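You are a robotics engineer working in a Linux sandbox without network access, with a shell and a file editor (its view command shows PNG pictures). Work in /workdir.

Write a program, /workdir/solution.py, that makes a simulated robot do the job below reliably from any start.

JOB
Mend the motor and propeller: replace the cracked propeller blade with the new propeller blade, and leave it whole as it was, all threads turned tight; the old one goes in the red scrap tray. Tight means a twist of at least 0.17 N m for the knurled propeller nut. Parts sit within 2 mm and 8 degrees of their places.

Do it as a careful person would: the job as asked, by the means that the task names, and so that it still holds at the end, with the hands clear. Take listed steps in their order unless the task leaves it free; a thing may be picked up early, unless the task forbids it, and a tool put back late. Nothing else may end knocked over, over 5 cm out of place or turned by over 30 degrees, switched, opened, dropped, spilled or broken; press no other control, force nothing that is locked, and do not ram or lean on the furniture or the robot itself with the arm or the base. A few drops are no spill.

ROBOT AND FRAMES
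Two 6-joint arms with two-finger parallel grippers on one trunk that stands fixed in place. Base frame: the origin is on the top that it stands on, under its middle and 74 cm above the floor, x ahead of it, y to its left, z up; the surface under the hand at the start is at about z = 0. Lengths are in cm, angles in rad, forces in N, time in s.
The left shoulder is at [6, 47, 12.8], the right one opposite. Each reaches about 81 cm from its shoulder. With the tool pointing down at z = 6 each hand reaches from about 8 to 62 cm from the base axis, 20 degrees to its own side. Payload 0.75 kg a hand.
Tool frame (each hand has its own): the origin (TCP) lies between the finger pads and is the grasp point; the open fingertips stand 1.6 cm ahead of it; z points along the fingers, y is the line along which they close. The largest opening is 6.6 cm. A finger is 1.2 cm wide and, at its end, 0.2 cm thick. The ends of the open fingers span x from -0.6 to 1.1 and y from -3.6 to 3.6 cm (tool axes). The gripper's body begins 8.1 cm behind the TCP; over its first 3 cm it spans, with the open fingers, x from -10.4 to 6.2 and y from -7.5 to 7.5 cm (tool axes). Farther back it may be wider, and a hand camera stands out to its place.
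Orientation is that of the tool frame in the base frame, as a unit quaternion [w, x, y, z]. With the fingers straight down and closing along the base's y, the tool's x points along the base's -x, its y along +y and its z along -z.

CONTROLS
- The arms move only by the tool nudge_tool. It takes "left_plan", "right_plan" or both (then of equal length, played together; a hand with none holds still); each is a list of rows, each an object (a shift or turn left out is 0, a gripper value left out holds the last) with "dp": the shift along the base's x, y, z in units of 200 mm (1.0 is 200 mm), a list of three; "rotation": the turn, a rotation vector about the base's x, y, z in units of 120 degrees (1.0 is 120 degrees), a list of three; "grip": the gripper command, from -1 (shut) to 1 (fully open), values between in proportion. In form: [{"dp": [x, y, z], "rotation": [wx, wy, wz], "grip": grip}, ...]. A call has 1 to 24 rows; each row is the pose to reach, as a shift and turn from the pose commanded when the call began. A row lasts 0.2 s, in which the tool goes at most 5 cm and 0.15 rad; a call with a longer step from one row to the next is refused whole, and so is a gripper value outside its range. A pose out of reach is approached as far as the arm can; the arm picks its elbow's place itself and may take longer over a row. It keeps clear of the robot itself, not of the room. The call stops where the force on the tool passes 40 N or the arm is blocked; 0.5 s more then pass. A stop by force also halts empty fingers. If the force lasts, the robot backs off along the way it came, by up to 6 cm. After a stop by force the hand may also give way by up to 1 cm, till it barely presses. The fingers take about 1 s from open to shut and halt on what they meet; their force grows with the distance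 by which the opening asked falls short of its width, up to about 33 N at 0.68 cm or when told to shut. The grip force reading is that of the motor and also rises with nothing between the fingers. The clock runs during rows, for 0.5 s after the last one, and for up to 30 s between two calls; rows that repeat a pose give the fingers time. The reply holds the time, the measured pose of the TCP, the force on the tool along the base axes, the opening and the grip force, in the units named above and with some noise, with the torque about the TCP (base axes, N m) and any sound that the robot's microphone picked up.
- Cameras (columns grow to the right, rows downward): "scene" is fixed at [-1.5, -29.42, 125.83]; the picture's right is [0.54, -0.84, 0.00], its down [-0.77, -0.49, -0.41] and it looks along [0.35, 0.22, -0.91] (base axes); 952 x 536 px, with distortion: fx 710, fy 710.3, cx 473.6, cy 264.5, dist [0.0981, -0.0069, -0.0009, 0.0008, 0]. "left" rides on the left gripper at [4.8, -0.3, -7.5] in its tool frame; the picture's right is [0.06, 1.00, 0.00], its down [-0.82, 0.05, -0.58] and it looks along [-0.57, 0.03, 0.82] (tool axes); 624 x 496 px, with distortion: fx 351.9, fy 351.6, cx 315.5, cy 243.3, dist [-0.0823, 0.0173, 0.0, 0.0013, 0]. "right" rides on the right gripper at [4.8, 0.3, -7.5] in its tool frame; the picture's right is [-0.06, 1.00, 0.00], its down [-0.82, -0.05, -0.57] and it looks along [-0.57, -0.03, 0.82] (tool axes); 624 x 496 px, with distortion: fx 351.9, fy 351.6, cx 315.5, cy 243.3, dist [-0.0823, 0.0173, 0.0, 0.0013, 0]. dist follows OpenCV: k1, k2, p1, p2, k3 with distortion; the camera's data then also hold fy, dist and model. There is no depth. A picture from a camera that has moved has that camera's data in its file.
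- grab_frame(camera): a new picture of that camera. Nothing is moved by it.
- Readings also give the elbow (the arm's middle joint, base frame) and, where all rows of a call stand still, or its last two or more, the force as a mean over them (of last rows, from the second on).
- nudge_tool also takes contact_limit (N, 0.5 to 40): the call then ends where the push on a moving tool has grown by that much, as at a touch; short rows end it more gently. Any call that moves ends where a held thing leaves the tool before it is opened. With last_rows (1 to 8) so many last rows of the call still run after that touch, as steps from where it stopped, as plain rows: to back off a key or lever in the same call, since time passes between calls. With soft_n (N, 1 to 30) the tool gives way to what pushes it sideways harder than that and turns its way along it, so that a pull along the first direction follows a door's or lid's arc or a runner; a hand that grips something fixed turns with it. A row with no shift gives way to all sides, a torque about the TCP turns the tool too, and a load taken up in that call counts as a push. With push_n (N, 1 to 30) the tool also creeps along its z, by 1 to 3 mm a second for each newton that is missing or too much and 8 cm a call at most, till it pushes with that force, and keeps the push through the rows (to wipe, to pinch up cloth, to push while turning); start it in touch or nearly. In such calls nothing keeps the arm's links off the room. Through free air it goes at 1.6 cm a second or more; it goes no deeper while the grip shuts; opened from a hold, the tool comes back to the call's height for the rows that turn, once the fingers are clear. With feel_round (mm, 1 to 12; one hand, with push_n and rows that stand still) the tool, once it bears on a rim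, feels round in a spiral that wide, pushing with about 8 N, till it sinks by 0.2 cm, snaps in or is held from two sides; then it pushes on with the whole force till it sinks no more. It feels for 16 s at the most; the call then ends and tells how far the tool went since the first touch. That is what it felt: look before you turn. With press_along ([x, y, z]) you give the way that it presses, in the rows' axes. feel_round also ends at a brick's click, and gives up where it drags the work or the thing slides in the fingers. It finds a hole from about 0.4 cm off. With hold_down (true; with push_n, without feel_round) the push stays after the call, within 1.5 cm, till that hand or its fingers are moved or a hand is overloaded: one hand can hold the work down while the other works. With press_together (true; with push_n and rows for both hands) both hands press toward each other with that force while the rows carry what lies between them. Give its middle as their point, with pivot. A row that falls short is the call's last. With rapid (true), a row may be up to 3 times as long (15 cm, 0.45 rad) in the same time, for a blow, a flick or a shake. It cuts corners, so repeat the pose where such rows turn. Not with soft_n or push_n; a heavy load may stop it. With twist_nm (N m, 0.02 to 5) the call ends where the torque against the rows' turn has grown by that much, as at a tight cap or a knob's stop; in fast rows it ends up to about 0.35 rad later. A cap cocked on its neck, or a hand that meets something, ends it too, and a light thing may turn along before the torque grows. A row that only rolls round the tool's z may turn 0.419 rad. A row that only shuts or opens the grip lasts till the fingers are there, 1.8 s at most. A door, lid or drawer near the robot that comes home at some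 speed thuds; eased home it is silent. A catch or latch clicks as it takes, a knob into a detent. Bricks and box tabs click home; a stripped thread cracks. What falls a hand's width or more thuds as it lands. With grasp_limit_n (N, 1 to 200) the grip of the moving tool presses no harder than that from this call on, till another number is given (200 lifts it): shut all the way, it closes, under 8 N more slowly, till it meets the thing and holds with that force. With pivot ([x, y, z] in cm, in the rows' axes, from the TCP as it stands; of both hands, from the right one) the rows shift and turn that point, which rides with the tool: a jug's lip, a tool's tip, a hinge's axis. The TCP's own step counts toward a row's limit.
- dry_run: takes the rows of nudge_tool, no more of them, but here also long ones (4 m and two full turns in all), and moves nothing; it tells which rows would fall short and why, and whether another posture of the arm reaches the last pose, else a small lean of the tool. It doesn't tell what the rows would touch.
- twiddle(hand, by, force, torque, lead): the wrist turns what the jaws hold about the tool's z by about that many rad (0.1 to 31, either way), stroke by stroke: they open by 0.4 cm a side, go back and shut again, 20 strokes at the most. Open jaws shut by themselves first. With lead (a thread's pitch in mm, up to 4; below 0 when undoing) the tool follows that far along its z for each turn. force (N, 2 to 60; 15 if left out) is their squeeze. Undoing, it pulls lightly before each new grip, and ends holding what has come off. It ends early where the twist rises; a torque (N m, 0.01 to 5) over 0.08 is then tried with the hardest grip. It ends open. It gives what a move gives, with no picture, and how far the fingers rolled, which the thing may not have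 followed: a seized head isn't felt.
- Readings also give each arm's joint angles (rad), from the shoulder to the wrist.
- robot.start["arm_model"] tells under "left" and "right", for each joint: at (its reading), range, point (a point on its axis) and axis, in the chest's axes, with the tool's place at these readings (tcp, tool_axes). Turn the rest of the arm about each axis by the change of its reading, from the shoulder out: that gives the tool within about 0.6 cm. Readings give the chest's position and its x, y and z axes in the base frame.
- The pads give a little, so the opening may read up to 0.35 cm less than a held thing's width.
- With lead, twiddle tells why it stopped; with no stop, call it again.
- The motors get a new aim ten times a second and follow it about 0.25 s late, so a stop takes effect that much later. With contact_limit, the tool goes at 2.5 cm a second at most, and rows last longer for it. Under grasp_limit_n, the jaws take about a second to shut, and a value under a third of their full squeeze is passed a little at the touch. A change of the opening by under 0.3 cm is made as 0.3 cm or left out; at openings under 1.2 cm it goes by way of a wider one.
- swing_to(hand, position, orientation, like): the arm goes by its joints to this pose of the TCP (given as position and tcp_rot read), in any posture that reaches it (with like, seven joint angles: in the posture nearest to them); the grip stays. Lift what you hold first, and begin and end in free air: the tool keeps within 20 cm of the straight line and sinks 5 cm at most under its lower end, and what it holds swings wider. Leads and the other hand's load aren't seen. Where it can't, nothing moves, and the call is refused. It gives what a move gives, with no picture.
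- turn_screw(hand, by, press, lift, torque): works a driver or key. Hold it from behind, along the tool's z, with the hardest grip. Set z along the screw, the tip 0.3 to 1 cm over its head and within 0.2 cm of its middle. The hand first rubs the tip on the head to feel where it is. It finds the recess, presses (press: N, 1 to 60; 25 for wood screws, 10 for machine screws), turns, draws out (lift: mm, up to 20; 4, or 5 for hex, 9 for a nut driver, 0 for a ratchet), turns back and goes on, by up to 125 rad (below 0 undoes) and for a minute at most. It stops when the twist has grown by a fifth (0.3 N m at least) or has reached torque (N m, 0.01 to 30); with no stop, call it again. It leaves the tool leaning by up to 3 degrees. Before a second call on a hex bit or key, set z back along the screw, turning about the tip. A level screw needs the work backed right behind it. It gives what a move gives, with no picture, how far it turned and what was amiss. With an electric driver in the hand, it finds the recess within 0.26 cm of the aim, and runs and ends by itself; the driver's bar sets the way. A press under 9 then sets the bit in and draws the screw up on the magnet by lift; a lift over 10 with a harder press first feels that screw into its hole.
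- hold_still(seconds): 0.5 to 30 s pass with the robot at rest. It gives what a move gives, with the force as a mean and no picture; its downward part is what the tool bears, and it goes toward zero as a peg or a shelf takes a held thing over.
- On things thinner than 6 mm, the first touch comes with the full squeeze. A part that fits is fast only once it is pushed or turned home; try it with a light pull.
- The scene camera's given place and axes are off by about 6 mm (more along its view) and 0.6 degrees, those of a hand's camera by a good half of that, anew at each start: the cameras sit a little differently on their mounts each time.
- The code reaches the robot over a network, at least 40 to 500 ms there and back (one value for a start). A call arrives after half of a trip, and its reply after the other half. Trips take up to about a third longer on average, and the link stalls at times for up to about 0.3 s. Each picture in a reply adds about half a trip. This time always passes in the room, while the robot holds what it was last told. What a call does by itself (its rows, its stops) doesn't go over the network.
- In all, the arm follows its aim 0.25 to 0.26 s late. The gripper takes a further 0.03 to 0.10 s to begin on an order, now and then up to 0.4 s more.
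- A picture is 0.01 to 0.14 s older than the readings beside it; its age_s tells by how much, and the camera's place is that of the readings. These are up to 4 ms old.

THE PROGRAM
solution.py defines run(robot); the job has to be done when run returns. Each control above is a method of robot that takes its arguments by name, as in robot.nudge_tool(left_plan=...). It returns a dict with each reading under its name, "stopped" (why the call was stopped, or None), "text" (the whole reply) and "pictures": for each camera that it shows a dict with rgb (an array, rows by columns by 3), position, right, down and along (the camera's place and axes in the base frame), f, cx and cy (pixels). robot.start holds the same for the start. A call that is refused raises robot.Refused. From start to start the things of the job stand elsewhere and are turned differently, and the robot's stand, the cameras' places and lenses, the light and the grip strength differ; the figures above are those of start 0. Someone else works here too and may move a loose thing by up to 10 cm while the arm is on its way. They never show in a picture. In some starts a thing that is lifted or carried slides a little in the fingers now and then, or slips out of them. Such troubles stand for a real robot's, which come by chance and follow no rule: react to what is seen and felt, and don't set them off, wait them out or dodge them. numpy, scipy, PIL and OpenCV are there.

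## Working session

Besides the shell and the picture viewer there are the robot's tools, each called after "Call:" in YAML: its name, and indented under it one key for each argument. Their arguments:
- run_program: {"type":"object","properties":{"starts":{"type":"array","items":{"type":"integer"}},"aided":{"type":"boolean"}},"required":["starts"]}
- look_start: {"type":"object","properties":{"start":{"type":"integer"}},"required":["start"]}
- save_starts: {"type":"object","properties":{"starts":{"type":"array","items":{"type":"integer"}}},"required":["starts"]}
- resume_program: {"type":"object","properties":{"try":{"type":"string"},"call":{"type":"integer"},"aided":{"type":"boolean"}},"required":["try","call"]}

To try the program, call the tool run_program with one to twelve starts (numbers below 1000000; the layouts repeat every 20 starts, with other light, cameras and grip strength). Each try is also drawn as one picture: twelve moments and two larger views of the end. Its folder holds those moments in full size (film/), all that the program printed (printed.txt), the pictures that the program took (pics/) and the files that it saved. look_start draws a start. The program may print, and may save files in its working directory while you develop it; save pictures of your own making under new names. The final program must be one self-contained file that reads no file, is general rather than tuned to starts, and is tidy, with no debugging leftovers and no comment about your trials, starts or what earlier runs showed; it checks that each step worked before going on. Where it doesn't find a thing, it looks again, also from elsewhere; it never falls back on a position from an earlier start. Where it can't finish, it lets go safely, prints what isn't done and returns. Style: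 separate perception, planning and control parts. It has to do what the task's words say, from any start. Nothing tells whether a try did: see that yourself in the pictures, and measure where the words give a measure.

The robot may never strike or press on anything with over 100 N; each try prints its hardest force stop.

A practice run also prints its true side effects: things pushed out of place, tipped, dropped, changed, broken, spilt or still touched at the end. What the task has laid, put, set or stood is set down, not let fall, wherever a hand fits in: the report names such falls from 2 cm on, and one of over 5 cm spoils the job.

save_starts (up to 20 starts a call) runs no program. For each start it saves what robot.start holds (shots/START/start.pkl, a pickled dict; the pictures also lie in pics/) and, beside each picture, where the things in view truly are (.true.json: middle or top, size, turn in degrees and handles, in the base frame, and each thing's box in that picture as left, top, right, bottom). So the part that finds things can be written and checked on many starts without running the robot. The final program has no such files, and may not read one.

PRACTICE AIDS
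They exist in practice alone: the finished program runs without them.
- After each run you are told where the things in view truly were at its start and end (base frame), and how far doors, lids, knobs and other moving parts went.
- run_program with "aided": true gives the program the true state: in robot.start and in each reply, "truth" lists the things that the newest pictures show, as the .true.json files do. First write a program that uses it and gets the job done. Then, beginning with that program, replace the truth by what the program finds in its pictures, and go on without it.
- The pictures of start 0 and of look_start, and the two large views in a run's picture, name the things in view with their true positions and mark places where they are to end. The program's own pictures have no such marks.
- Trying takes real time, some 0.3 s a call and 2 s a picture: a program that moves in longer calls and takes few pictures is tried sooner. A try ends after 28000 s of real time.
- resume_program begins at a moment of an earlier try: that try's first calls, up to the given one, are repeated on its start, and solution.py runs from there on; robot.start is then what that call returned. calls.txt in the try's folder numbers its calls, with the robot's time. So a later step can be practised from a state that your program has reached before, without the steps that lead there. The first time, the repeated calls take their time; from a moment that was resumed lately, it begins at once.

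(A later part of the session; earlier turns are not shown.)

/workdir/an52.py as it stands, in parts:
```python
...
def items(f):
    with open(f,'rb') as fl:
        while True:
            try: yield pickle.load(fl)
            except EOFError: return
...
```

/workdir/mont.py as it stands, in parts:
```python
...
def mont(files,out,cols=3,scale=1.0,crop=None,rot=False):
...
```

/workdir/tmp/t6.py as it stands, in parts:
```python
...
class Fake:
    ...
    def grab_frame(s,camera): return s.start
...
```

Call:
run_program:
  starts: [200,201,202,203,204,205,206,207,208,209,210,211]

```text
start 200: the program ran to its end; ended at 1028 s after 825 calls; force stops 0; side effects: none; picture: runs/078_start200/film.png
truly, at the start (base frame, cm): black cross mount middle [33.0, -1.5, 4.8], turned -90.0 degrees; red motor bell middle [33.0, -1.5, 8.8], turned -90.0 degrees; silver drive collar middle [33.0, -1.5, 8.2], turned -90.0 degrees; grey propeller hub middle [33.0, -1.5, 9.2], turned -180.0 degrees; propeller blade middle [41.5, 16.4, 1.5], turned -90.0 degrees; propeller blade middle [36.1, -6.8, 9.3], turned -60.0 degrees; propeller blade middle [36.1, 3.8, 9.3], turned 60.0 degrees; blue hub plate middle [33.0, -1.5, 10.1], turned -90.0 degrees; white spinner back plate middle [33.0, -1.5, 10.9], turned -90.0 degrees; orange spinner middle [33.0, -1.5, 13.3], turned -90.0 degrees; cracked propeller blade middle [26.9, -1.5, 9.3], turned -180.0 degrees; red scrap tray top [45.5, -20.5, 1.6], turned 90.0 degrees; motor stand middle [33.0, -1.5, 3.0], turned -90.0 degrees; red scrap tray middle [45.5, -20.5, 2.3], turned -90.0 degrees; motor building board middle [37.0, -1.5, 0.6], turned -90.0 degrees; blue club t-shirt middle [30.1, -48.2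, 5.3], its own corners (two of the hem, then the upper outer ends) [[42.1, -46.1, 5.5], [41.7, -52.6, 5.0], [33.0, -55.2, 5.1], [33.5, -41.0, 5.3]], the middle of its top edge [42.6, -48.2, 4.9], 27% lying open
truly, at the end (base frame, cm): black cross mount middle [32.9, -1.3, 4.8], turned -90.0 degrees; red motor bell middle [33.0, -1.2, 8.8], turned -93.0 degrees; silver drive collar middle [33.0, -1.2, 8.2], turned -88.0 degrees; grey propeller hub middle [32.9, -1.2, 9.2], turned -179.0 degrees; propeller blade middle [26.8, -1.1, 9.3], turned 179.0 degrees; propeller blade middle [36.0, -6.5, 9.3], turned -60.0 degrees; propeller blade middle [36.0, 4.1, 9.3], turned 59.0 degrees; blue hub plate middle [33.0, -1.2, 10.1], turned -92.0 degrees; white spinner back plate middle [32.9, -1.2, 10.9], turned -89.0 degrees; orange spinner middle [33.0, -1.2, 13.3], turned -89.0 degrees; cracked propeller blade middle [44.6, -21.0, 1.9], turned 98.0 degrees; red scrap tray top [45.5, -20.4, 1.6], turned 90.0 degrees; red scrap tray middle [45.5, -20.4, 2.3], turned -90.0 degrees; blue club t-shirt middle [30.1, -48.2, 5.3], its own corners (two of the hem, then the upper outer ends) [[42.1, -46.1, 5.5], [41.7, -52.6, 5.0], [33.0, -55.2, 5.1], [33.5, -41.0, 5.3]], the middle of its top edge [42.6, -48.2, 4.9], 27% lying open; motor stand middle [33.0, -1.3, 3.0], turned -90.0 degrees; folded blue t-shirt middle [31.0, -48.8, 3.1], turned -89.0 degrees
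The propeller is mended.

start 201: the program ran to its end; ended at 1046 s after 826 calls; force stops 0; side effects: none; picture: runs/078_start201/film.png
truly, at the start (base frame, cm): black cross mount middle [33.0, -6.5, 4.8], turned -90.0 degrees; red motor bell middle [33.0, -6.5, 8.8], turned -90.0 degrees; silver drive collar middle [33.0, -6.5, 8.2], turned -90.0 degrees; grey propeller hub middle [33.0, -6.5, 9.2], turned -180.0 degrees; propeller blade middle [41.5, 11.4, 1.5], turned -90.0 degrees; propeller blade middle [36.1, -11.8, 9.3], turned -60.0 degrees; propeller blade middle [36.1, -1.2, 9.3], turned 60.0 degrees; blue hub plate middle [33.0, -6.5, 10.1], turned -90.0 degrees; white spinner back plate middle [33.0, -6.5, 10.9], turned -90.0 degrees; orange spinner middle [33.0, -6.5, 13.3], turned -90.0 degrees; cracked propeller blade middle [26.9, -6.5, 9.3], turned 180.0 degrees; red scrap tray top [35.6, -18.9, 1.6], turned -173.0 degrees; red scrap tray middle [35.6, -18.9, 2.3], turned 7.0 degrees; motor stand middle [33.0, -6.5, 3.0], turned -90.0 degrees; motor building board middle [37.0, -6.5, 0.6], turned -90.0 degrees; blue club t-shirt middle [30.1, -53.2, 5.3], its own corners (two of the hem, then the upper outer ends) [[42.1, -51.1, 5.5], [41.7, -57.6, 5.0], [33.0, -60.2, 5.1], [33.5, -46.0, 5.3]], the middle of its top edge [42.6, -53.2, 4.9], 27% lying open
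truly, at the end (base frame, cm): black cross mount middle [32.8, -6.3, 4.8], turned -90.0 degrees; red motor bell middle [32.8, -6.2, 8.8], turned -90.0 degrees; silver drive collar middle [32.8, -6.2, 8.2], turned -91.0 degrees; grey propeller hub middle [32.8, -6.2, 9.2], turned 180.0 degrees; propeller blade middle [26.7, -6.1, 9.3], turned 179.0 degrees; propeller blade middle [35.9, -11.5, 9.3], turned -59.0 degrees; propeller blade middle [35.9, -0.9, 9.3], turned 60.0 degrees; blue hub plate middle [32.9, -6.2, 10.1], turned -104.0 degrees; white spinner back plate middle [32.9, -6.2, 10.9], turned -87.0 degrees; orange spinner middle [32.8, -6.2, 13.3], turned -90.0 degrees; cracked propeller blade middle [34.5, -19.8, 1.9], turned 1.0 degrees; red scrap tray top [35.5, -18.7, 1.6], turned -173.0 degrees; red scrap tray middle [35.5, -18.7, 2.3], turned 7.0 degrees; blue club t-shirt middle [30.1, -53.2, 5.3], its own corners (two of the hem, then the upper outer ends) [[42.1, -51.1, 5.5], [41.7, -57.6, 5.0], [33.0, -60.2, 5.1], [33.5, -46.0, 5.3]], the middle of its top edge [42.6, -53.2, 4.9], 27% lying open; motor stand middle [32.8, -6.3, 3.0], turned -90.0 degrees; folded blue t-shirt middle [31.0, -53.8, 3.1], turned -89.0 degrees
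The propeller is mended.

start 202: the program ran to its end; ended at 1046 s after 822 calls; force stops 0; side effects: none; picture: runs/078_start202/film.png
truly, at the start (base frame, cm): black cross mount middle [33.0, -1.5, 4.8], turned -90.0 degrees; red motor bell middle [33.0, -1.5, 8.8], turned -90.0 degrees; silver drive collar middle [33.0, -1.5, 8.2], turned -90.0 degrees; grey propeller hub middle [33.0, -1.5, 9.2], turned -180.0 degrees; propeller blade middle [41.5, 16.4, 1.5], turned -90.0 degrees; propeller blade middle [36.1, -6.8, 9.3], turned -60.0 degrees; propeller blade middle [36.1, 3.8, 9.3], turned 60.0 degrees; white spinner back plate middle [33.0, -1.5, 10.9], turned -90.0 degrees; orange spinner middle [33.0, -1.5, 13.3], turned -90.0 degrees; cracked propeller blade middle [26.9, -1.5, 9.3], turned -180.0 degrees; red scrap tray top [45.5, -20.5, 1.6], turned 90.0 degrees; motor stand middle [33.0, -1.5, 3.0], turned -90.0 degrees; motor building board middle [37.0, -1.5, 0.6], turned -90.0 degrees; red scrap tray middle [45.5, -20.5, 2.3], turned -90.0 degrees; motor leaflet middle [66.5, 1.6, 13.3], turned -89.0 degrees
truly, at the end (base frame, cm): black cross mount middle [32.9, -1.3, 4.8], turned -90.0 degrees; red motor bell middle [32.9, -1.3, 8.8], turned -92.0 degrees; silver drive collar middle [32.8, -1.3, 8.2], turned -91.0 degrees; grey propeller hub middle [32.8, -1.2, 9.2], turned -179.0 degrees; propeller blade middle [26.7, -1.3, 9.3], turned -179.0 degrees; propeller blade middle [36.0, -6.5, 9.3], turned -59.0 degrees; propeller blade middle [36.0, 4.0, 9.3], turned 59.0 degrees; blue hub plate middle [32.8, -1.2, 10.1], turned -94.0 degrees; white spinner back plate middle [32.8, -1.2, 10.9], turned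 -93.0 degrees; orange spinner middle [32.9, -1.3, 13.3], turned -92.0 degrees; cracked propeller blade middle [44.8, -21.1, 1.9], turned 100.0 degrees; red scrap tray top [45.8, -20.3, 1.6], turned 90.0 degrees; red scrap tray middle [45.8, -20.3, 2.3], turned -90.0 degrees; blue club t-shirt middle [30.1, -48.2, 5.3], its own corners (two of the hem, then the upper outer ends) [[42.1, -46.1, 5.5], [41.7, -52.6, 5.0], [33.0, -55.2, 5.1], [33.5, -41.0, 5.3]], the middle of its top edge [42.6, -48.2, 4.9], 27% lying open; motor stand middle [32.9, -1.3, 3.0], turned -90.0 degrees; folded blue t-shirt middle [31.0, -48.8, 3.1], turned -89.0 degrees
The propeller is mended.

start 203: the program ran to its end; ended at 1477 s after 856 calls; force stops 0; side effects: none; picture: runs/078_start203/film.png
truly, at the start (base frame, cm): black cross mount middle [33.0, -6.5, 4.8], turned -90.0 degrees; red motor bell middle [33.0, -6.5, 8.8], turned -90.0 degrees; silver drive collar middle [33.0, -6.5, 8.2], turned -90.0 degrees; grey propeller hub middle [33.0, -6.5, 9.2], turned -180.0 degrees; propeller blade middle [41.5, 11.4, 1.5], turned -90.0 degrees; propeller blade middle [36.1, -11.8, 9.3], turned -60.0 degrees; propeller blade middle [36.1, -1.2, 9.3], turned 60.0 degrees; blue hub plate middle [33.0, -6.5, 10.1], turned -90.0 degrees; white spinner back plate middle [33.0, -6.5, 10.9], turned -90.0 degrees; orange spinner middle [33.0, -6.5, 13.3], turned -90.0 degrees; cracked propeller blade middle [26.9, -6.5, 9.3], turned -180.0 degrees; red scrap tray top [45.5, -25.5, 1.6], turned 90.0 degrees; motor stand middle [33.0, -6.5, 3.0], turned -90.0 degrees; red scrap tray middle [45.5, -25.5, 2.3], turned -90.0 degrees; motor building board middle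 [37.0, -6.5, 0.6], turned -90.0 degrees; blue club t-shirt middle [30.1, -53.2, 5.3], its own corners (two of the hem, then the upper outer ends) [[42.1, -51.1, 5.5], [41.7, -57.6, 5.0], [33.0, -60.2, 5.1], [33.5, -46.0, 5.3]], the middle of its top edge [42.6, -53.2, 4.9], 27% lying open
truly, at the end (base frame, cm): black cross mount middle [32.8, -6.2, 4.8], turned -90.0 degrees; red motor bell middle [32.8, -6.1, 8.8], turned -90.0 degrees; silver drive collar middle [32.8, -6.2, 8.2], turned -88.0 degrees; grey propeller hub middle [32.8, -6.1, 9.2], turned -178.0 degrees; propeller blade middle [26.7, -6.1, 9.3], turned 179.0 degrees; propeller blade middle [35.9, -11.4, 9.3], turned -60.0 degrees; propeller blade middle [35.8, -0.8, 9.3], turned 60.0 degrees; blue hub plate middle [32.8, -6.1, 10.1], turned -87.0 degrees; white spinner back plate middle [32.8, -6.1, 10.9], turned -87.0 degrees; orange spinner middle [32.8, -6.1, 13.3], turned -89.0 degrees; cracked propeller blade middle [44.9, -26.2, 1.9], turned 97.0 degrees; red scrap tray top [45.7, -25.3, 1.6], turned 90.0 degrees; red scrap tray middle [45.7, -25.3, 2.3], turned -90.0 degrees; blue club t-shirt middle [30.1, -53.2, 5.3], its own corners (two of the hem, then the upper outer ends) [[42.1, -51.1, 5.5], [41.7, -57.6, 5.0], [33.0, -60.2, 5.1], [33.5, -46.0, 5.3]], the middle of its top edge [42.6, -53.2, 4.9], 27% lying open; motor stand middle [32.8, -6.2, 3.0], turned -90.0 degrees; folded blue t-shirt middle [31.0, -53.8, 3.1], turned -89.0 degrees
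The propeller is mended.

start 204: the program ran to its end; ended at 572 s after 430 calls; force stops 0; side effects: none; picture: runs/078_start204/film.png
truly, at the start (base frame, cm): black cross mount middle [33.0, -1.5, 4.8], turned -90.0 degrees; red motor bell middle [33.0, -1.5, 8.8], turned -90.0 degrees; silver drive collar middle [33.0, -1.5, 8.2], turned -90.0 degrees; grey propeller hub middle [33.0, -1.5, 9.2], turned -180.0 degrees; propeller blade middle [41.5, 16.4, 1.5], turned -90.0 degrees; propeller blade middle [36.1, -6.8, 9.3], turned -60.0 degrees; propeller blade middle [36.1, 3.8, 9.3], turned 60.0 degrees; blue hub plate middle [33.0, -1.5, 10.1], turned -90.0 degrees; white spinner back plate middle [33.0, -1.5, 10.9], turned -90.0 degrees; orange spinner middle [33.0, -1.5, 13.3], turned -90.0 degrees; cracked propeller blade middle [26.9, -1.5, 9.3], turned 180.0 degrees; red scrap tray top [35.5, -15.7, 1.6], turned 18.0 degrees; red scrap tray middle [35.5, -15.7, 2.3], turned -162.0 degrees; motor stand middle [33.0, -1.5, 3.0], turned -90.0 degrees; motor building board middle [37.0, -1.5, 0.6], turned -90.0 degrees; motor leaflet middle [66.0, -5.2, 13.3], turned -90.0 degrees
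truly, at the end (base frame, cm): black cross mount middle [32.9, -1.3, 4.8], turned -90.0 degrees; red motor bell middle [32.9, -1.3, 8.8], turned 39.0 degrees; silver drive collar middle [33.0, -1.2, 8.2], turned 43.0 degrees; grey propeller hub middle [33.0, -1.2, 9.2], turned -47.0 degrees; propeller blade middle [41.3, -2.4, 1.5], turned -73.0 degrees; propeller blade middle [34.6, 4.7, 9.0], turned 75.0 degrees; propeller blade middle [27.0, -2.7, 9.1], turned -166.0 degrees; blue hub plate middle [23.4, -10.9, 1.6], turned 38.0 degrees; white spinner back plate middle [37.8, -25.4, 1.7], turned 38.0 degrees; brass washer middle [31.1, -27.1, 1.5], turned 39.0 degrees; knurled propeller nut middle [23.5, -18.9, 1.8], turned 102.0 degrees; orange spinner middle [23.8, -25.7, 3.7], turned 34.0 degrees; cracked propeller blade middle [34.8, -16.1, 1.9], turned 14.0 degrees; red scrap tray top [35.4, -15.2, 1.6], turned 17.0 degrees; red scrap tray middle [35.4, -15.2, 2.3], turned -163.0 degrees; motor stand middle [32.9, -1.4, 3.0], turned -90.0 degrees
Trying again: the new blade has come off its pin.
Giving up: neither hand can get to the new blade. Not done: fit the new blade; let go of the hub; put on the hub plate; put on the back plate; put on the washer; hold the bell again; screw the nut tight; let go of the bell; turn the propeller back; put on the spinner; straighten the blades; take the left hand away; take the right hand away.

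start 205: the program ran to its end; ended at 1268 s after 818 calls; force stops 0; side effects: none; picture: runs/078_start205/film.png
truly, at the start (base frame, cm): black cross mount middle [33.0, -1.5, 4.8], turned -90.0 degrees; red motor bell middle [33.0, -1.5, 8.8], turned -90.0 degrees; silver drive collar middle [33.0, -1.5, 8.2], turned -90.0 degrees; grey propeller hub middle [33.0, -1.5, 9.2], turned -180.0 degrees; propeller blade middle [41.5, 16.4, 1.5], turned -90.0 degrees; propeller blade middle [36.1, -6.8, 9.3], turned -60.0 degrees; propeller blade middle [36.1, 3.8, 9.3], turned 60.0 degrees; blue hub plate middle [33.0, -1.5, 10.1], turned -90.0 degrees; white spinner back plate middle [33.0, -1.5, 10.9], turned -90.0 degrees; orange spinner middle [33.0, -1.5, 13.3], turned -90.0 degrees; cracked propeller blade middle [26.9, -1.5, 9.3], turned 180.0 degrees; red scrap tray top [45.8, -6.3, 1.6], turned -91.0 degrees; motor stand middle [33.0, -1.5, 3.0], turned -90.0 degrees; motor building board middle [37.0, -1.5, 0.6], turned -90.0 degrees; red scrap tray middle [45.8, -6.3, 2.3], turned 89.0 degrees; motor leaflet middle [66.2, -0.1, 13.3], turned -90.0 degrees
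truly, at the end (base frame, cm): black cross mount middle [32.9, -1.3, 4.8], turned -90.0 degrees; red motor bell middle [32.8, -1.2, 8.8], turned -87.0 degrees; silver drive collar middle [32.8, -1.2, 8.2], turned -95.0 degrees; grey propeller hub middle [32.8, -1.2, 9.2], turned -179.0 degrees; propeller blade middle [26.6, -1.2, 9.3], turned 179.0 degrees; propeller blade middle [35.9, -6.5, 9.3], turned -59.0 degrees; propeller blade middle [35.8, 4.1, 9.3], turned 60.0 degrees; blue hub plate middle [32.8, -1.2, 10.1], turned -82.0 degrees; white spinner back plate middle [32.8, -1.2, 10.9], turned -82.0 degrees; orange spinner middle [32.8, -1.2, 13.3], turned -91.0 degrees; cracked propeller blade middle [44.9, -7.4, 1.9], turned 97.0 degrees; red scrap tray top [45.5, -6.3, 1.6], turned -92.0 degrees; blue club t-shirt middle [30.1, -48.2, 5.3], its own corners (two of the hem, then the upper outer ends) [[42.1, -46.1, 5.5], [41.7, -52.6, 5.0], [33.0, -55.2, 5.1], [33.5, -41.0, 5.3]], the middle of its top edge [42.6, -48.2, 4.9], 27% lying open; motor stand middle [32.9, -1.3, 3.0], turned -90.0 degrees; folded blue t-shirt middle [31.0, -48.8, 3.1], turned -89.0 degrees; folded blue t-shirt middle [31.9, -48.3, 1.0], turned -91.0 degrees
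The propeller is mended.

start 206: the program ran to its end; ended at 1379 s after 815 calls; force stops 0; side effects: none; picture: runs/078_start206/film.png
truly, at the start (base frame, cm): black cross mount middle [33.0, -1.5, 4.8], turned -90.0 degrees; red motor bell middle [33.0, -1.5, 8.8], turned -90.0 degrees; silver drive collar middle [33.0, -1.5, 8.2], turned -90.0 degrees; grey propeller hub middle [33.0, -1.5, 9.2], turned -180.0 degrees; propeller blade middle [41.5, 16.4, 1.5], turned -90.0 degrees; propeller blade middle [36.1, -6.8, 9.3], turned -60.0 degrees; propeller blade middle [36.1, 3.8, 9.3], turned 60.0 degrees; blue hub plate middle [33.0, -1.5, 10.1], turned -90.0 degrees; white spinner back plate middle [33.0, -1.5, 10.9], turned -90.0 degrees; orange spinner middle [33.0, -1.5, 13.3], turned -90.0 degrees; cracked propeller blade middle [26.9, -1.5, 9.3], turned -180.0 degrees; red scrap tray top [45.5, -20.5, 1.6], turned 90.0 degrees; motor stand middle [33.0, -1.5, 3.0], turned -90.0 degrees; motor building board middle [37.0, -1.5, 0.6], turned -90.0 degrees; red scrap tray middle [45.5, -20.5, 2.3], turned -90.0 degrees; blue club t-shirt middle [30.1, -48.2, 5.3], its own corners (two of the hem, then the upper outer ends) [[42.1, -46.1, 5.5], [41.7, -52.6, 5.0], [33.0, -55.2, 5.1], [33.5, -41.0, 5.3]], the middle of its top edge [42.6, -48.2, 4.9], 27% lying open
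truly, at the end (base frame, cm): black cross mount middle [32.9, -1.1, 4.8], turned -90.0 degrees; red motor bell middle [32.9, -1.1, 8.8], turned -88.0 degrees; silver drive collar middle [32.9, -1.1, 8.2], turned -87.0 degrees; grey propeller hub middle [32.9, -1.1, 9.2], turned 179.0 degrees; propeller blade middle [26.8, -1.0, 9.3], turned 180.0 degrees; propeller blade middle [35.9, -6.4, 9.3], turned -60.0 degrees; propeller blade middle [35.9, 4.3, 9.3], turned 61.0 degrees; blue hub plate middle [32.9, -1.0, 10.1], turned -88.0 degrees; white spinner back plate middle [32.9, -1.0, 10.9], turned -88.0 degrees; orange spinner middle [32.9, -1.1, 13.3], turned -93.0 degrees; cracked propeller blade middle [44.8, -20.9, 1.9], turned 85.0 degrees; red scrap tray top [45.2, -20.3, 1.6], turned 90.0 degrees; red scrap tray middle [45.2, -20.3, 2.3], turned -90.0 degrees; blue club t-shirt middle [30.1, -48.2, 5.3], its own corners (two of the hem, then the upper outer ends) [[42.1, -46.1, 5.5], [41.7, -52.6, 5.0], [33.0, -55.2, 5.1], [33.5, -41.0, 5.3]], the middle of its top edge [42.6, -48.2, 4.9], 27% lying open; motor stand middle [32.9, -1.1, 3.0], turned -90.0 degrees; folded blue t-shirt middle [31.0, -48.8, 3.1], turned -89.0 degrees
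The propeller is mended.

start 207: the program ran to its end; ended at 676 s after 549 calls; force stops 0; side effects: none; picture: runs/078_start207/film.png
truly, at the start (base frame, cm): black cross mount middle [33.0, -1.5, 4.8], turned -90.0 degrees; red motor bell middle [33.0, -1.5, 8.8], turned -90.0 degrees; silver drive collar middle [33.0, -1.5, 8.2], turned -90.0 degrees; grey propeller hub middle [33.0, -1.5, 9.2], turned 180.0 degrees; propeller blade middle [41.5, 16.4, 1.5], turned -90.0 degrees; propeller blade middle [36.1, -6.8, 9.3], turned -60.0 degrees; propeller blade middle [36.1, 3.8, 9.3], turned 60.0 degrees; blue hub plate middle [33.0, -1.5, 10.1], turned -90.0 degrees; white spinner back plate middle [33.0, -1.5, 10.9], turned -90.0 degrees; orange spinner middle [33.0, -1.5, 13.3], turned -90.0 degrees; cracked propeller blade middle [26.9, -1.5, 9.3], turned 180.0 degrees; red scrap tray top [36.8, -14.8, 1.6], turned -176.0 degrees; red scrap tray middle [36.8, -14.8, 2.3], turned 4.0 degrees; motor stand middle [33.0, -1.5, 3.0], turned -90.0 degrees; motor building board middle [37.0, -1.5, 0.6], turned -90.0 degrees; blue club t-shirt middle [30.0, -48.2, 5.3], its own corners (two of the hem, then the upper outer ends) [[42.1, -46.1, 5.5], [41.7, -52.6, 5.0], [33.0, -55.3, 5.1], [33.5, -41.0, 5.3]], the middle of its top edge [42.6, -48.2, 4.9], 27% lying open
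truly, at the end (base frame, cm): black cross mount middle [32.9, -1.4, 4.8], turned -90.0 degrees; red motor bell middle [33.0, -1.3, 8.8], turned 35.0 degrees; silver drive collar middle [33.0, -1.3, 8.2], turned 35.0 degrees; grey propeller hub middle [33.0, -1.3, 9.2], turned -57.0 degrees; propeller blade middle [36.4, -6.4, 9.2], turned -55.0 degrees; propeller blade middle [35.6, 4.2, 9.2], turned 65.0 degrees; propeller blade middle [26.9, -1.4, 9.2], turned -180.0 degrees; blue hub plate middle [33.0, -1.3, 10.2], turned 124.0 degrees; white spinner back plate middle [33.0, -1.3, 11.0], turned 35.0 degrees; brass washer middle [32.9, -1.3, 11.7], turned 35.0 degrees; knurled propeller nut middle [23.5, -18.9, 1.8], turned 101.0 degrees; orange spinner middle [23.7, -25.5, 3.7], turned 33.0 degrees; cracked propeller blade middle [35.7, -15.2, 1.9], turned 0.0 degrees; red scrap tray top [36.8, -14.7, 1.6], turned -176.0 degrees; red scrap tray middle [36.8, -14.7, 2.3], turned 4.0 degrees; blue club t-shirt middle [30.0, -48.2, 5.3], its own corners (two of the hem, then the upper outer ends) [[42.1, -46.1, 5.5], [41.7, -52.6, 5.0], [33.0, -55.3, 5.1], [33.5, -41.0, 5.3]], the middle of its top edge [42.6, -48.2, 4.9], 27% lying open
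Giving up: the washer does not go down onto its seat. Not done: put on the washer; hold the bell again; screw the nut tight; let go of the bell; turn the propeller back; put on the spinner; straighten the blades; take the left hand away; take the right hand away.

start 208: the program ran to its end; ended at 1333 s after 848 calls; force stops 0; side effects: none; picture: runs/078_start208/film.png
truly, at the start (base frame, cm): black cross mount middle [33.0, -1.5, 4.8], turned -90.0 degrees; red motor bell middle [33.0, -1.5, 8.8], turned -90.0 degrees; silver drive collar middle [33.0, -1.5, 8.2], turned -90.0 degrees; grey propeller hub middle [33.0, -1.5, 9.2], turned 180.0 degrees; propeller blade middle [41.5, 16.4, 1.5], turned -90.0 degrees; propeller blade middle [36.1, -6.8, 9.3], turned -60.0 degrees; propeller blade middle [36.1, 3.8, 9.3], turned 60.0 degrees; blue hub plate middle [33.0, -1.5, 10.1], turned -90.0 degrees; white spinner back plate middle [33.0, -1.5, 10.9], turned -90.0 degrees; orange spinner middle [33.0, -1.5, 13.3], turned -90.0 degrees; cracked propeller blade middle [26.9, -1.5, 9.3], turned -180.0 degrees; red scrap tray top [45.5, -20.5, 1.6], turned 90.0 degrees; motor stand middle [33.0, -1.5, 3.0], turned -90.0 degrees; motor building board middle [37.0, -1.5, 0.6], turned -90.0 degrees; red scrap tray middle [45.5, -20.5, 2.3], turned -90.0 degrees; motor leaflet middle [66.4, 0.0, 13.3], turned -88.0 degrees
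truly, at the end (base frame, cm): black cross mount middle [32.9, -1.4, 4.8], turned -90.0 degrees; red motor bell middle [32.9, -1.3, 8.8], turned -91.0 degrees; silver drive collar middle [32.9, -1.3, 8.2], turned -91.0 degrees; grey propeller hub middle [32.9, -1.3, 9.2], turned 180.0 degrees; propeller blade middle [26.8, -1.2, 9.3], turned 179.0 degrees; propeller blade middle [36.0, -6.6, 9.3], turned -59.0 degrees; propeller blade middle [36.0, 4.0, 9.3], turned 60.0 degrees; blue hub plate middle [32.9, -1.3, 10.1], turned -96.0 degrees; white spinner back plate middle [32.9, -1.3, 10.9], turned -96.0 degrees; orange spinner middle [32.9, -1.3, 13.3], turned -95.0 degrees; cracked propeller blade middle [44.6, -20.9, 1.9], turned 99.0 degrees; red scrap tray top [45.5, -20.4, 1.6], turned 90.0 degrees; red scrap tray middle [45.5, -20.4, 2.3], turned -90.0 degrees; blue club t-shirt middle [30.0, -48.2, 5.3], its own corners (two of the hem, then the upper outer ends) [[42.1, -46.1, 5.5], [41.7, -52.6, 5.0], [33.0, -55.3, 5.1], [33.5, -41.0, 5.3]], the middle of its top edge [42.6, -48.2, 4.9], 27% lying open; motor stand middle [32.9, -1.4, 3.0], turned -90.0 degrees; folded blue t-shirt middle [31.0, -48.8, 3.1], turned -89.0 degrees
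The propeller is mended.

start 209: the program ran to its end; ended at 1178 s after 883 calls; force stops 0; side effects: none; picture: runs/078_start209/film.png
truly, at the start (base frame, cm): black cross mount middle [33.0, -1.5, 4.8], turned -90.0 degrees; red motor bell middle [33.0, -1.5, 8.8], turned -90.0 degrees; silver drive collar middle [33.0, -1.5, 8.2], turned -90.0 degrees; grey propeller hub middle [33.0, -1.5, 9.2], turned -180.0 degrees; propeller blade middle [41.5, 16.4, 1.5], turned -90.0 degrees; propeller blade middle [36.1, -6.8, 9.3], turned -60.0 degrees; propeller blade middle [36.1, 3.8, 9.3], turned 60.0 degrees; blue hub plate middle [33.0, -1.5, 10.1], turned -90.0 degrees; white spinner back plate middle [33.0, -1.5, 10.9], turned -90.0 degrees; orange spinner middle [33.0, -1.5, 13.3], turned -90.0 degrees; cracked propeller blade middle [26.9, -1.5, 9.3], turned -180.0 degrees; red scrap tray top [45.5, -20.5, 1.6], turned 90.0 degrees; motor stand middle [33.0, -1.5, 3.0], turned -90.0 degrees; red scrap tray middle [45.5, -20.5, 2.3], turned -90.0 degrees; motor building board middle [37.0, -1.5, 0.6], turned -90.0 degrees; blue club t-shirt middle [30.1, -48.2, 5.3], its own corners (two of the hem, then the upper outer ends) [[42.1, -46.1, 5.5], [41.7, -52.6, 5.0], [33.0, -55.2, 5.1], [33.5, -41.0, 5.3]], the middle of its top edge [42.6, -48.2, 4.9], 27% lying open
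truly, at the end (base frame, cm): black cross mount middle [32.9, -1.3, 4.8], turned -90.0 degrees; red motor bell middle [32.9, -1.2, 8.8], turned -89.0 degrees; silver drive collar middle [32.8, -1.2, 8.2], turned -89.0 degrees; grey propeller hub middle [32.8, -1.2, 9.2], turned -179.0 degrees; propeller blade middle [26.7, -1.2, 9.3], turned -180.0 degrees; propeller blade middle [35.8, -6.5, 9.3], turned -61.0 degrees; propeller blade middle [35.9, 4.1, 9.3], turned 59.0 degrees; blue hub plate middle [32.8, -1.2, 10.1], turned -95.0 degrees; white spinner back plate middle [32.8, -1.2, 10.9], turned -137.0 degrees; orange spinner middle [32.9, -1.2, 13.3], turned -92.0 degrees; cracked propeller blade middle [44.9, -20.9, 1.9], turned 99.0 degrees; red scrap tray top [45.8, -20.3, 1.6], turned 90.0 degrees; red scrap tray middle [45.8, -20.3, 2.3], turned -90.0 degrees; blue club t-shirt middle [30.1, -48.2, 5.3], its own corners (two of the hem, then the upper outer ends) [[42.1, -46.1, 5.5], [41.7, -52.6, 5.0], [33.0, -55.2, 5.1], [33.5, -41.0, 5.3]], the middle of its top edge [42.6, -48.2, 4.9], 27% lying open; motor stand middle [32.9, -1.3, 3.0], turned -90.0 degrees; folded blue t-shirt middle [31.0, -48.8, 3.1], turned -89.0 degrees
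Trying again: a part has slipped out of the fingers.
The propeller is mended.

start 210: the program ran to its end; ended at 1030 s after 816 calls; force stops 0; side effects: none; picture: runs/078_start210/film.png
truly, at the start (base frame, cm): black cross mount middle [33.0, -1.5, 4.8], turned -90.0 degrees; red motor bell middle [33.0, -1.5, 8.8], turned -90.0 degrees; silver drive collar middle [33.0, -1.5, 8.2], turned -90.0 degrees; grey propeller hub middle [33.0, -1.5, 9.2], turned -180.0 degrees; propeller blade middle [41.5, 16.4, 1.5], turned -90.0 degrees; propeller blade middle [36.1, -6.8, 9.3], turned -60.0 degrees; propeller blade middle [36.1, 3.8, 9.3], turned 60.0 degrees; blue hub plate middle [33.0, -1.5, 10.1], turned -90.0 degrees; white spinner back plate middle [33.0, -1.5, 10.9], turned -90.0 degrees; orange spinner middle [33.0, -1.5, 13.3], turned -90.0 degrees; cracked propeller blade middle [26.9, -1.5, 9.3], turned -180.0 degrees; red scrap tray top [45.5, -20.5, 1.6], turned 90.0 degrees; motor stand middle [33.0, -1.5, 3.0], turned -90.0 degrees; red scrap tray middle [45.5, -20.5, 2.3], turned -90.0 degrees; motor building board middle [37.0, -1.5, 0.6], turned -90.0 degrees; blue club t-shirt middle [30.1, -48.2, 5.3], its own corners (two of the hem, then the upper outer ends) [[42.1, -46.1, 5.5], [41.7, -52.6, 5.0], [33.0, -55.2, 5.1], [33.5, -41.0, 5.3]], the middle of its top edge [42.6, -48.2, 4.9], 27% lying open
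truly, at the end (base frame, cm): black cross mount middle [32.9, -1.3, 4.8], turned -90.0 degrees; red motor bell middle [32.9, -1.2, 8.8], turned -89.0 degrees; silver drive collar middle [32.8, -1.2, 8.2], turned -89.0 degrees; grey propeller hub middle [32.8, -1.2, 9.2], turned -180.0 degrees; propeller blade middle [26.7, -1.2, 9.3], turned 180.0 degrees; propeller blade middle [35.9, -6.4, 9.3], turned -60.0 degrees; propeller blade middle [36.0, 4.1, 9.3], turned 58.0 degrees; blue hub plate middle [32.9, -1.2, 10.1], turned -90.0 degrees; white spinner back plate middle [32.9, -1.2, 10.9], turned -90.0 degrees; orange spinner middle [32.9, -1.2, 13.3], turned -91.0 degrees; cracked propeller blade middle [45.0, -20.7, 1.9], turned 96.0 degrees; red scrap tray top [45.9, -20.3, 1.6], turned 91.0 degrees; red scrap tray middle [45.9, -20.3, 2.3], turned -89.0 degrees; blue club t-shirt middle [30.1, -48.2, 5.3], its own corners (two of the hem, then the upper outer ends) [[42.1, -46.1, 5.5], [41.7, -52.6, 5.0], [33.0, -55.2, 5.1], [33.5, -41.0, 5.3]], the middle of its top edge [42.6, -48.2, 4.9], 27% lying open; motor stand middle [32.9, -1.3, 3.0], turned -90.0 degrees; folded blue t-shirt middle [31.0, -48.8, 3.1], turned -89.0 degrees
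The propeller is mended.

start 211: the program ran to its end; ended at 1111 s after 825 calls; force stops 0; side effects: none; picture: runs/078_start211/film.png
truly, at the start (base frame, cm): black cross mount middle [33.0, -6.5, 4.8], turned -90.0 degrees; red motor bell middle [33.0, -6.5, 8.8], turned -90.0 degrees; silver drive collar middle [33.0, -6.5, 8.2], turned -90.0 degrees; grey propeller hub middle [33.0, -6.5, 9.2], turned 180.0 degrees; propeller blade middle [41.5, 11.4, 1.5], turned -90.0 degrees; propeller blade middle [36.1, -11.8, 9.3], turned -60.0 degrees; propeller blade middle [36.1, -1.2, 9.3], turned 60.0 degrees; blue hub plate middle [33.0, -6.5, 10.1], turned -90.0 degrees; white spinner back plate middle [33.0, -6.5, 10.9], turned -90.0 degrees; orange spinner middle [33.0, -6.5, 13.3], turned -90.0 degrees; cracked propeller blade middle [26.9, -6.5, 9.3], turned -180.0 degrees; red scrap tray top [45.5, -25.5, 1.6], turned 90.0 degrees; motor stand middle [33.0, -6.5, 3.0], turned -90.0 degrees; motor building board middle [37.0, -6.5, 0.6], turned -90.0 degrees; red scrap tray middle [45.5, -25.5, 2.3], turned -90.0 degrees; blue club t-shirt middle [30.0, -53.2, 5.3], its own corners (two of the hem, then the upper outer ends) [[42.1, -51.1, 5.5], [41.7, -57.6, 5.0], [33.0, -60.3, 5.1], [33.5, -46.0, 5.3]], the middle of its top edge [42.6, -53.2, 4.9], 27% lying open
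truly, at the end (base frame, cm): black cross mount middle [32.9, -6.3, 4.8], turned -90.0 degrees; red motor bell middle [32.9, -6.2, 8.8], turned -92.0 degrees; silver drive collar middle [32.8, -6.2, 8.2], turned -89.0 degrees; grey propeller hub middle [32.9, -6.2, 9.2], turned 180.0 degrees; propeller blade middle [26.8, -6.3, 9.3], turned -180.0 degrees; propeller blade middle [35.9, -11.5, 9.3], turned -60.0 degrees; propeller blade middle [36.0, -0.9, 9.3], turned 60.0 degrees; blue hub plate middle [32.8, -6.2, 10.1], turned -89.0 degrees; white spinner back plate middle [32.8, -6.2, 10.9], turned -89.0 degrees; orange spinner middle [32.9, -6.2, 13.3], turned -92.0 degrees; cracked propeller blade middle [44.5, -25.9, 1.9], turned 99.0 degrees; red scrap tray top [45.0, -25.5, 1.6], turned 89.0 degrees; red scrap tray middle [45.0, -25.5, 2.3], turned -91.0 degrees; blue club t-shirt middle [30.0, -53.2, 5.3], its own corners (two of the hem, then the upper outer ends) [[42.1, -51.1, 5.5], [41.7, -57.6, 5.0], [33.0, -60.3, 5.1], [33.5, -46.0, 5.3]], the middle of its top edge [42.6, -53.2, 4.9], 27% lying open; motor stand middle [32.9, -6.3, 3.0], turned -90.0 degrees; folded blue t-shirt middle [31.0, -53.8, 3.1], turned -89.0 degrees
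The propeller is mended.
```

```bash
cd /workdir; ls runs/078_start204/pics | tr '\n' ' '; echo; ls runs/078_start207/pics | tr '\n' ' '; echo; sed -n 1,3p runs/078_start204/calls.txt | cut -c1-400; grep -n grab runs/078_start204/calls.txt | tail -22 | cut -c1-100
```

```text
000_left.json 000_left.png 000_right.json 000_right.png 000_scene.json 000_scene.png 002_left.json 002_left.png 003_left.json 003_left.png 005_right.json 005_right.png 006_right.json 006_right.png 007_right.json 007_right.png 011_left.json 011_left.png 016_left.json 016_left.png 018_left.json 018_left.png 038_left.json 038_left.png 057_right.json 057_right.png 059_right.json 059_right.png 076_right.json 076_right.png 093_right.json 093_right.png 095_right.json 095_right.png 099_right.json 099_right.png 122_right.json 122_right.png 125_left.json 125_left.png 128_left.json 128_left.png 130_left.json 130_left.png 134_left.json 134_left.png 141_right.json 141_right.png 153_right.json 153_right.png 168_right.json 168_right.png 235_right.json 235_right.png 247_right.json 247_right.png 255_right.json 255_right.png 268_right.json 268_right.png 280_right.json 280_right.png 292_right.json 292_right.png 302_right.json 302_right.png 317_left.json 317_left.png 321_left.json 321_left.png 333_right.json 333_right.png 335_right.json 335_right.png 339_right.json 339_right.png 342_right.json 342_right.png 345_right.json 345_right.png 349_right.json 349_right.png 351_right.json 351_right.png 360_right.json 360_right.png 364_right.json 364_right.png 366_right.json 366_right.png 381_right.json 381_right.png 385_right.json 385_right.png 419_right.json 419_right.png 422_right.json 422_right.png 425_right.json 425_right.png 428_right.json 428_right.png 430_right.json 430_right.png 442_right.json 442_right.png 445_right.json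 445_right.png 448_right.json 448_right.png 450_right.json 450_right.png 463_right.json 463_right.png 
000_left.json 000_left.png 000_right.json 000_right.png 000_scene.json 000_scene.png 002_left.json 002_left.png 003_left.json 003_left.png 005_right.json 005_right.png 006_right.json 006_right.png 007_right.json 007_right.png 011_left.json 011_left.png 016_left.json 016_left.png 021_left.json 021_left.png 035_left.json 035_left.png 052_right.json 052_right.png 058_right.json 058_right.png 082_right.json 082_right.png 098_right.json 098_right.png 100_right.json 100_right.png 104_right.json 104_right.png 125_right.json 125_right.png 129_left.json 129_left.png 131_left.json 131_left.png 134_left.json 134_left.png 138_left.json 138_left.png 145_right.json 145_right.png 161_right.json 161_right.png 173_right.json 173_right.png 244_right.json 244_right.png 256_right.json 256_right.png 264_right.json 264_right.png 276_right.json 276_right.png 292_right.json 292_right.png 302_right.json 302_right.png 315_right.json 315_right.png 329_left.json 329_left.png 333_left.json 333_left.png 346_right.json 346_right.png 348_right.json 348_right.png 354_right.json 354_right.png 358_right.json 358_right.png 361_right.json 361_right.png 365_right.json 365_right.png 367_right.json 367_right.png 377_right.json 377_right.png 381_right.json 381_right.png 383_right.json 383_right.png 398_right.json 398_right.png 400_right.json 400_right.png 439_right.json 439_right.png 454_right.json 454_right.png 460_right.json 460_right.png 462_right.json 462_right.png 476_right.json 476_right.png 500_right.json 500_right.png 503_right.json 503_right.png 505_right.json 505_right.png 518_right.json 518_right.png 546_right.json 546_right.png 549_right.json 549_right.png 551_right.json 551_right.png 569_right.json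 569_right.png 596_right.json 596_right.png 
1 0.8 s swing_to
2 0.9 s grab_frame
3 1.1 s grab_frame
293:293 400.2 s grab_frame
295:295 401.9 s grab_frame
299:299 405.2 s grab_frame
302:302 407.6 s grab_frame
305:305 410.1 s grab_frame
309:309 415.6 s grab_frame
311:311 416.8 s grab_frame
319:319 424.8 s grab_frame
323:323 433.0 s grab_frame
325:325 435.8 s grab_frame
339:339 452.0 s grab_frame
343:343 455.4 s grab_frame
376:376 487.5 s grab_frame
379:379 490.9 s grab_frame
381:381 493.2 s grab_frame
384:384 498.5 s grab_frame
386:386 500.1 s grab_frame
398:398 518.1 s grab_frame
400:400 520.5 s grab_frame
403:403 528.0 s grab_frame
405:405 529.6 s grab_frame
417:417 548.0 s grab_frame
```

```bash
cd /workdir; cat > pv.py <<'E'
import sys,glob,cv2,numpy as np,argparse
from mont import mont
a=argparse.ArgumentParser();a.add_argument('d');a.add_argument('n',nargs='+');a.add_argument('-c',type=int,default=3);a.add_argument('-s',type=float,default=.7);a.add_argument('--crop');a.add_argument('-o',default='tmp/m.png')
a=a.parse_args(); ims=[]
for n in a.n:
    im=cv2.imread(glob.glob(f'runs/{a.d}/pics/{int(n):03d}_*.png')[0])
    if a.crop: c=list(map(int,a.crop.split(','))); im=im[c[1]:c[3],c[0]:c[2]]
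    im=cv2.resize(np.ascontiguousarray(im),None,fx=a.s,fy=a.s,interpolation=cv2.INTER_CUBIC if a.s>1 else cv2.INTER_AREA)
    cv2.putText(im,n,(4,14),cv2.FONT_HERSHEY_SIMPLEX,0.5,(0,255,0),1); ims.append(im)
mont(ims,a.o,a.c)
E
python3 pv.py 078_start204 364 366 381 385 419 422 425 428 430 442 448 463 -c 4 -s 0.62; python3 pv.py 078_start207 503 551 569 596 -c 2 -s 1.0 -o tmp/m2.png; sed -n '326,377p' runs/078_start204/calls.txt | cut -c1-100 | tr '\n' '|'
```

```text
326 437.7 s nudge_tool|327 438.7 s nudge_tool|328 439.7 s nudge_tool|329 440.7 s nudge_tool|330 441.6 s nudge_tool|331 442.6 s nudge_tool|332 443.6 s nudge_tool|333 444.6 s nudge_tool|334 445.6 s nudge_tool|335 446.8 s nudge_tool|336 447.7 s nudge_tool|337 448.9 s nudge_tool|338 451.9 s nudge_tool|339 452.0 s grab_frame|340 453.4 s nudge_tool|341 454.4 s nudge_tool|342 455.4 s nudge_tool|343 455.4 s grab_frame|344 456.9 s nudge_tool|345 457.9 s nudge_tool|346 458.9 s nudge_tool|347 459.8 s nudge_tool|348 460.8 s nudge_tool|349 461.8 s nudge_tool|350 462.8 s nudge_tool|351 463.7 s nudge_tool|352 464.7 s nudge_tool|353 465.7 s nudge_tool|354 466.7 s nudge_tool|355 468.1 s nudge_tool|356 468.9 s nudge_tool|357 469.6 s nudge_tool|358 470.6 s nudge_tool|359 471.6 s nudge_tool|360 472.6 s nudge_tool|361 473.6 s nudge_tool|362 474.5 s nudge_tool|363 475.5 s nudge_tool|364 476.5 s nudge_tool|365 477.5 s nudge_tool|366 478.4 s nudge_tool|367 479.4 s nudge_tool|368 480.4 s nudge_tool|369 481.4 s nudge_tool|370 482.3 s nudge_tool|371 483.3 s nudge_tool|372 484.3 s nudge_tool|373 485.2 s nudge_tool|374 486.2 s nudge_tool|375 487.4 s nudge_tool|376 487.5 s grab_frame|377 488.4 s nudge_tool|
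```

View /workdir/tmp/m.png

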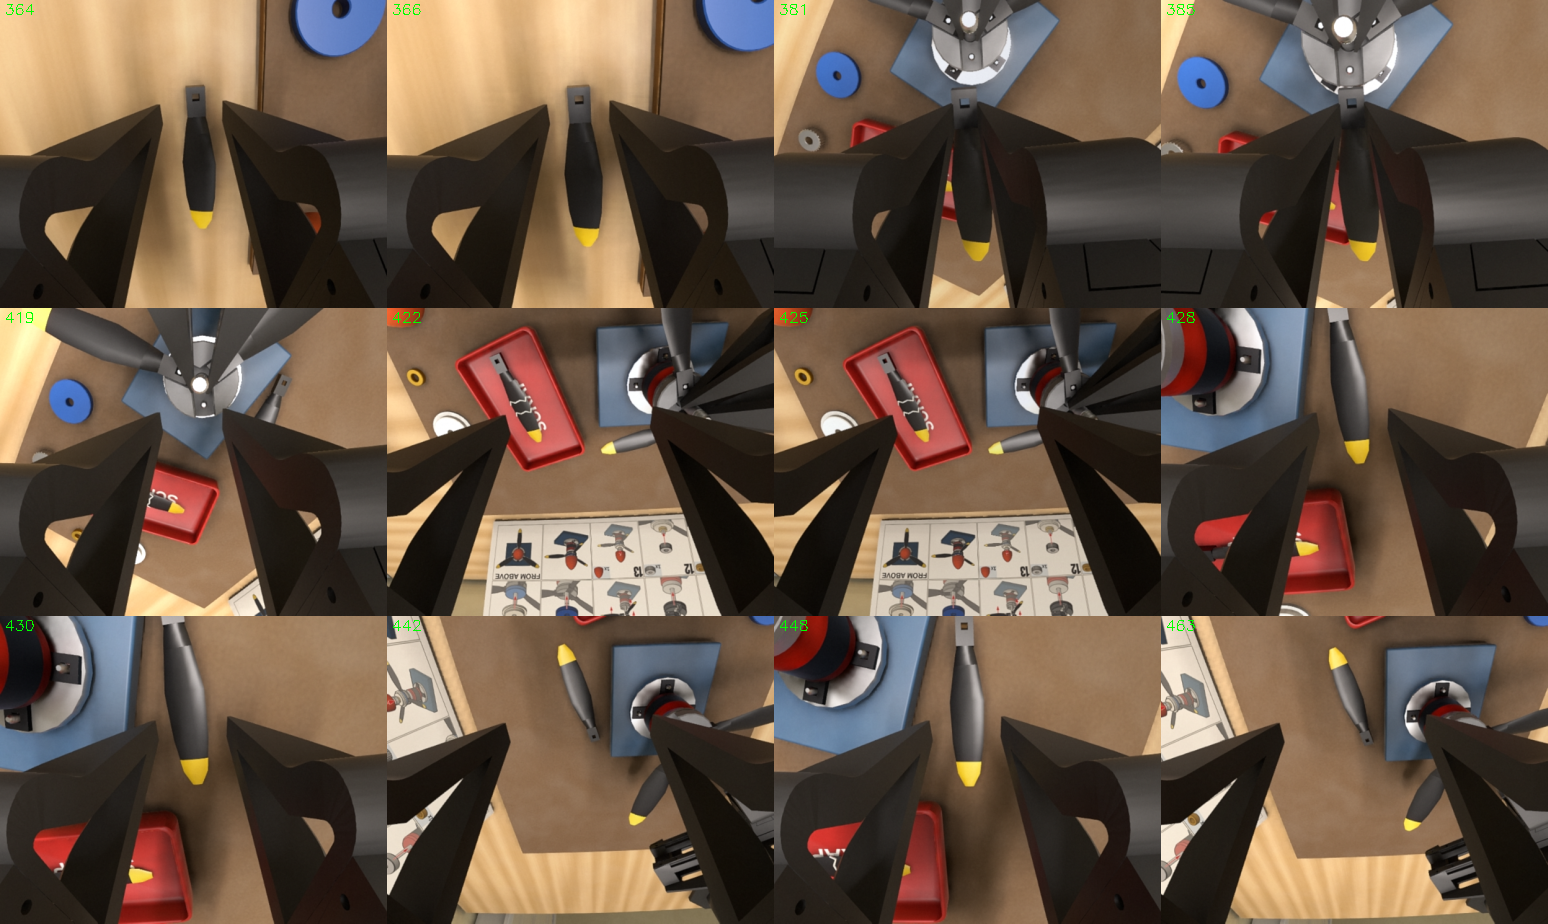

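View /workdir/tmp/m2.png

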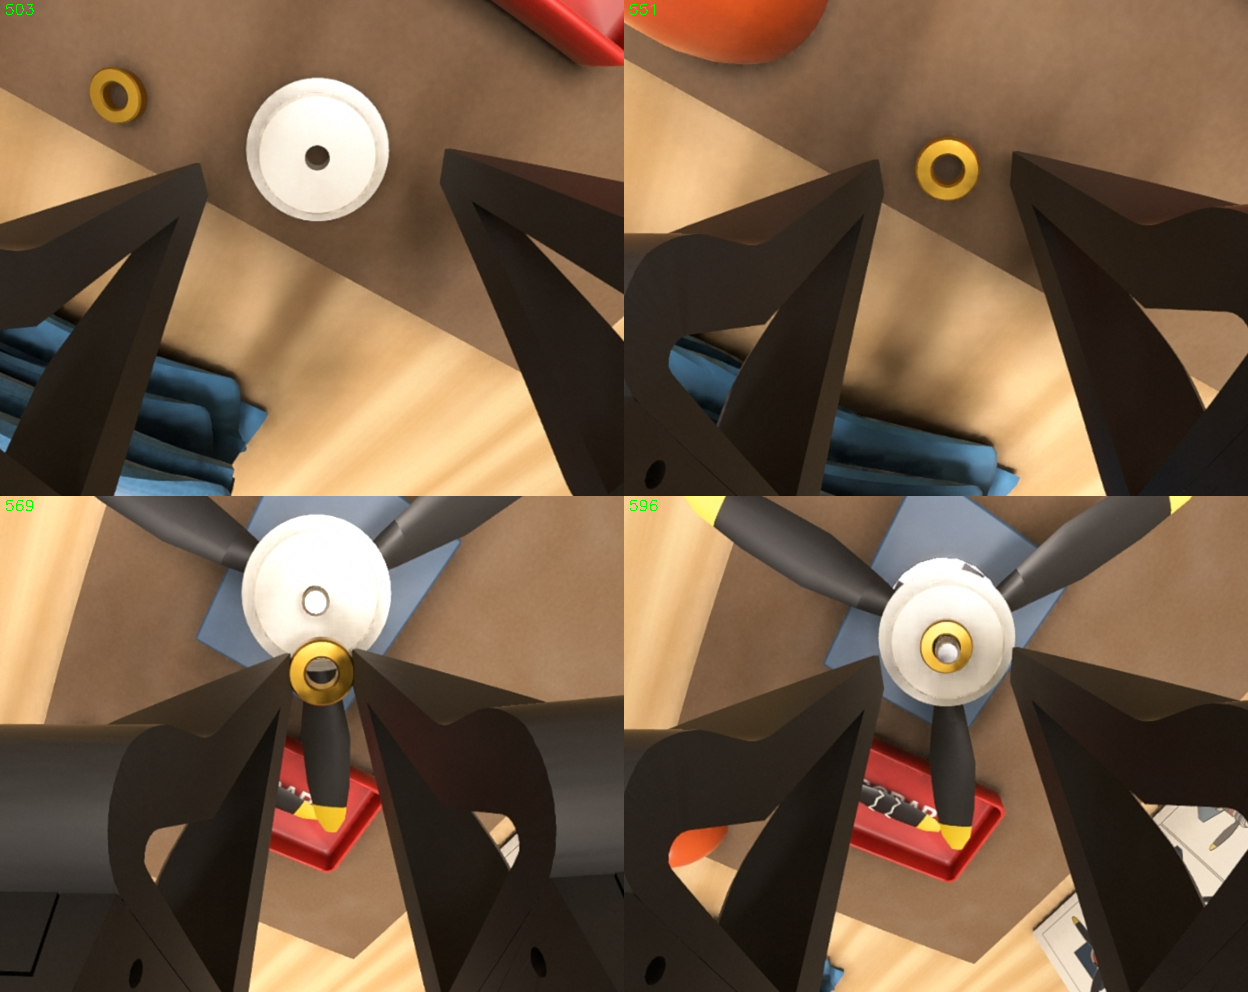

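```bash
cd /workdir; grep -h "on motor" runs/07[0347]*/log.txt | python3 -c "
import sys,re,collections,numpy as np
D=collections.defaultdict(list)
for l in sys.stdin:
    m=re.match(r'\s*(\d+) on motor (.*?) \[(.*)\]',l)
    if m and int(m[1])>380: D[m[2]].append(float(m[3].split()[-1]))
for k,v in D.items(): print(k,len(v),np.percentile(v,[0,10,50,90,100]))
"
cat > solution.py <<'E'
import numpy as np
def run(robot):
    def show(tag, r=None):
        g = robot.grab_frame(camera='right'); robot.grab_frame(camera='left')
        o = ''
        for t in g.get('truth') or []:
            if t['name'] in ('propeller blade', 'grey propeller hub') and 'centre' in t: o += f" | {t['centre']} y{t.get('yaw')} t{t.get('tilt')}"
        print(tag, r and (r['right_position'], r['right_ft_force'], r['right_gripper_width'], r['stopped']), o)
    show('start', robot.start)
    show('open', robot.nudge_tool(right_plan=[{'grip': 1.6 / 3.3 - 1}]))
    show('rise', robot.nudge_tool(right_plan=[{'dp': [0, 0, 0.15]}]))
    show('wait', robot.hold_still(seconds=3))
E
```

```text
hub plate 45 [9.71  9.76  9.8   9.856 9.88 ]
back plate 45 [10.56 10.57 10.6  10.61 10.62]
washer 45 [11.4   11.49  11.55  11.618 11.68 ]
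nut 90 [11.93  12.009 12.395 12.77  12.86 ]
spinner 42 [10.97 10.98 11.01 11.02 11.03]
```

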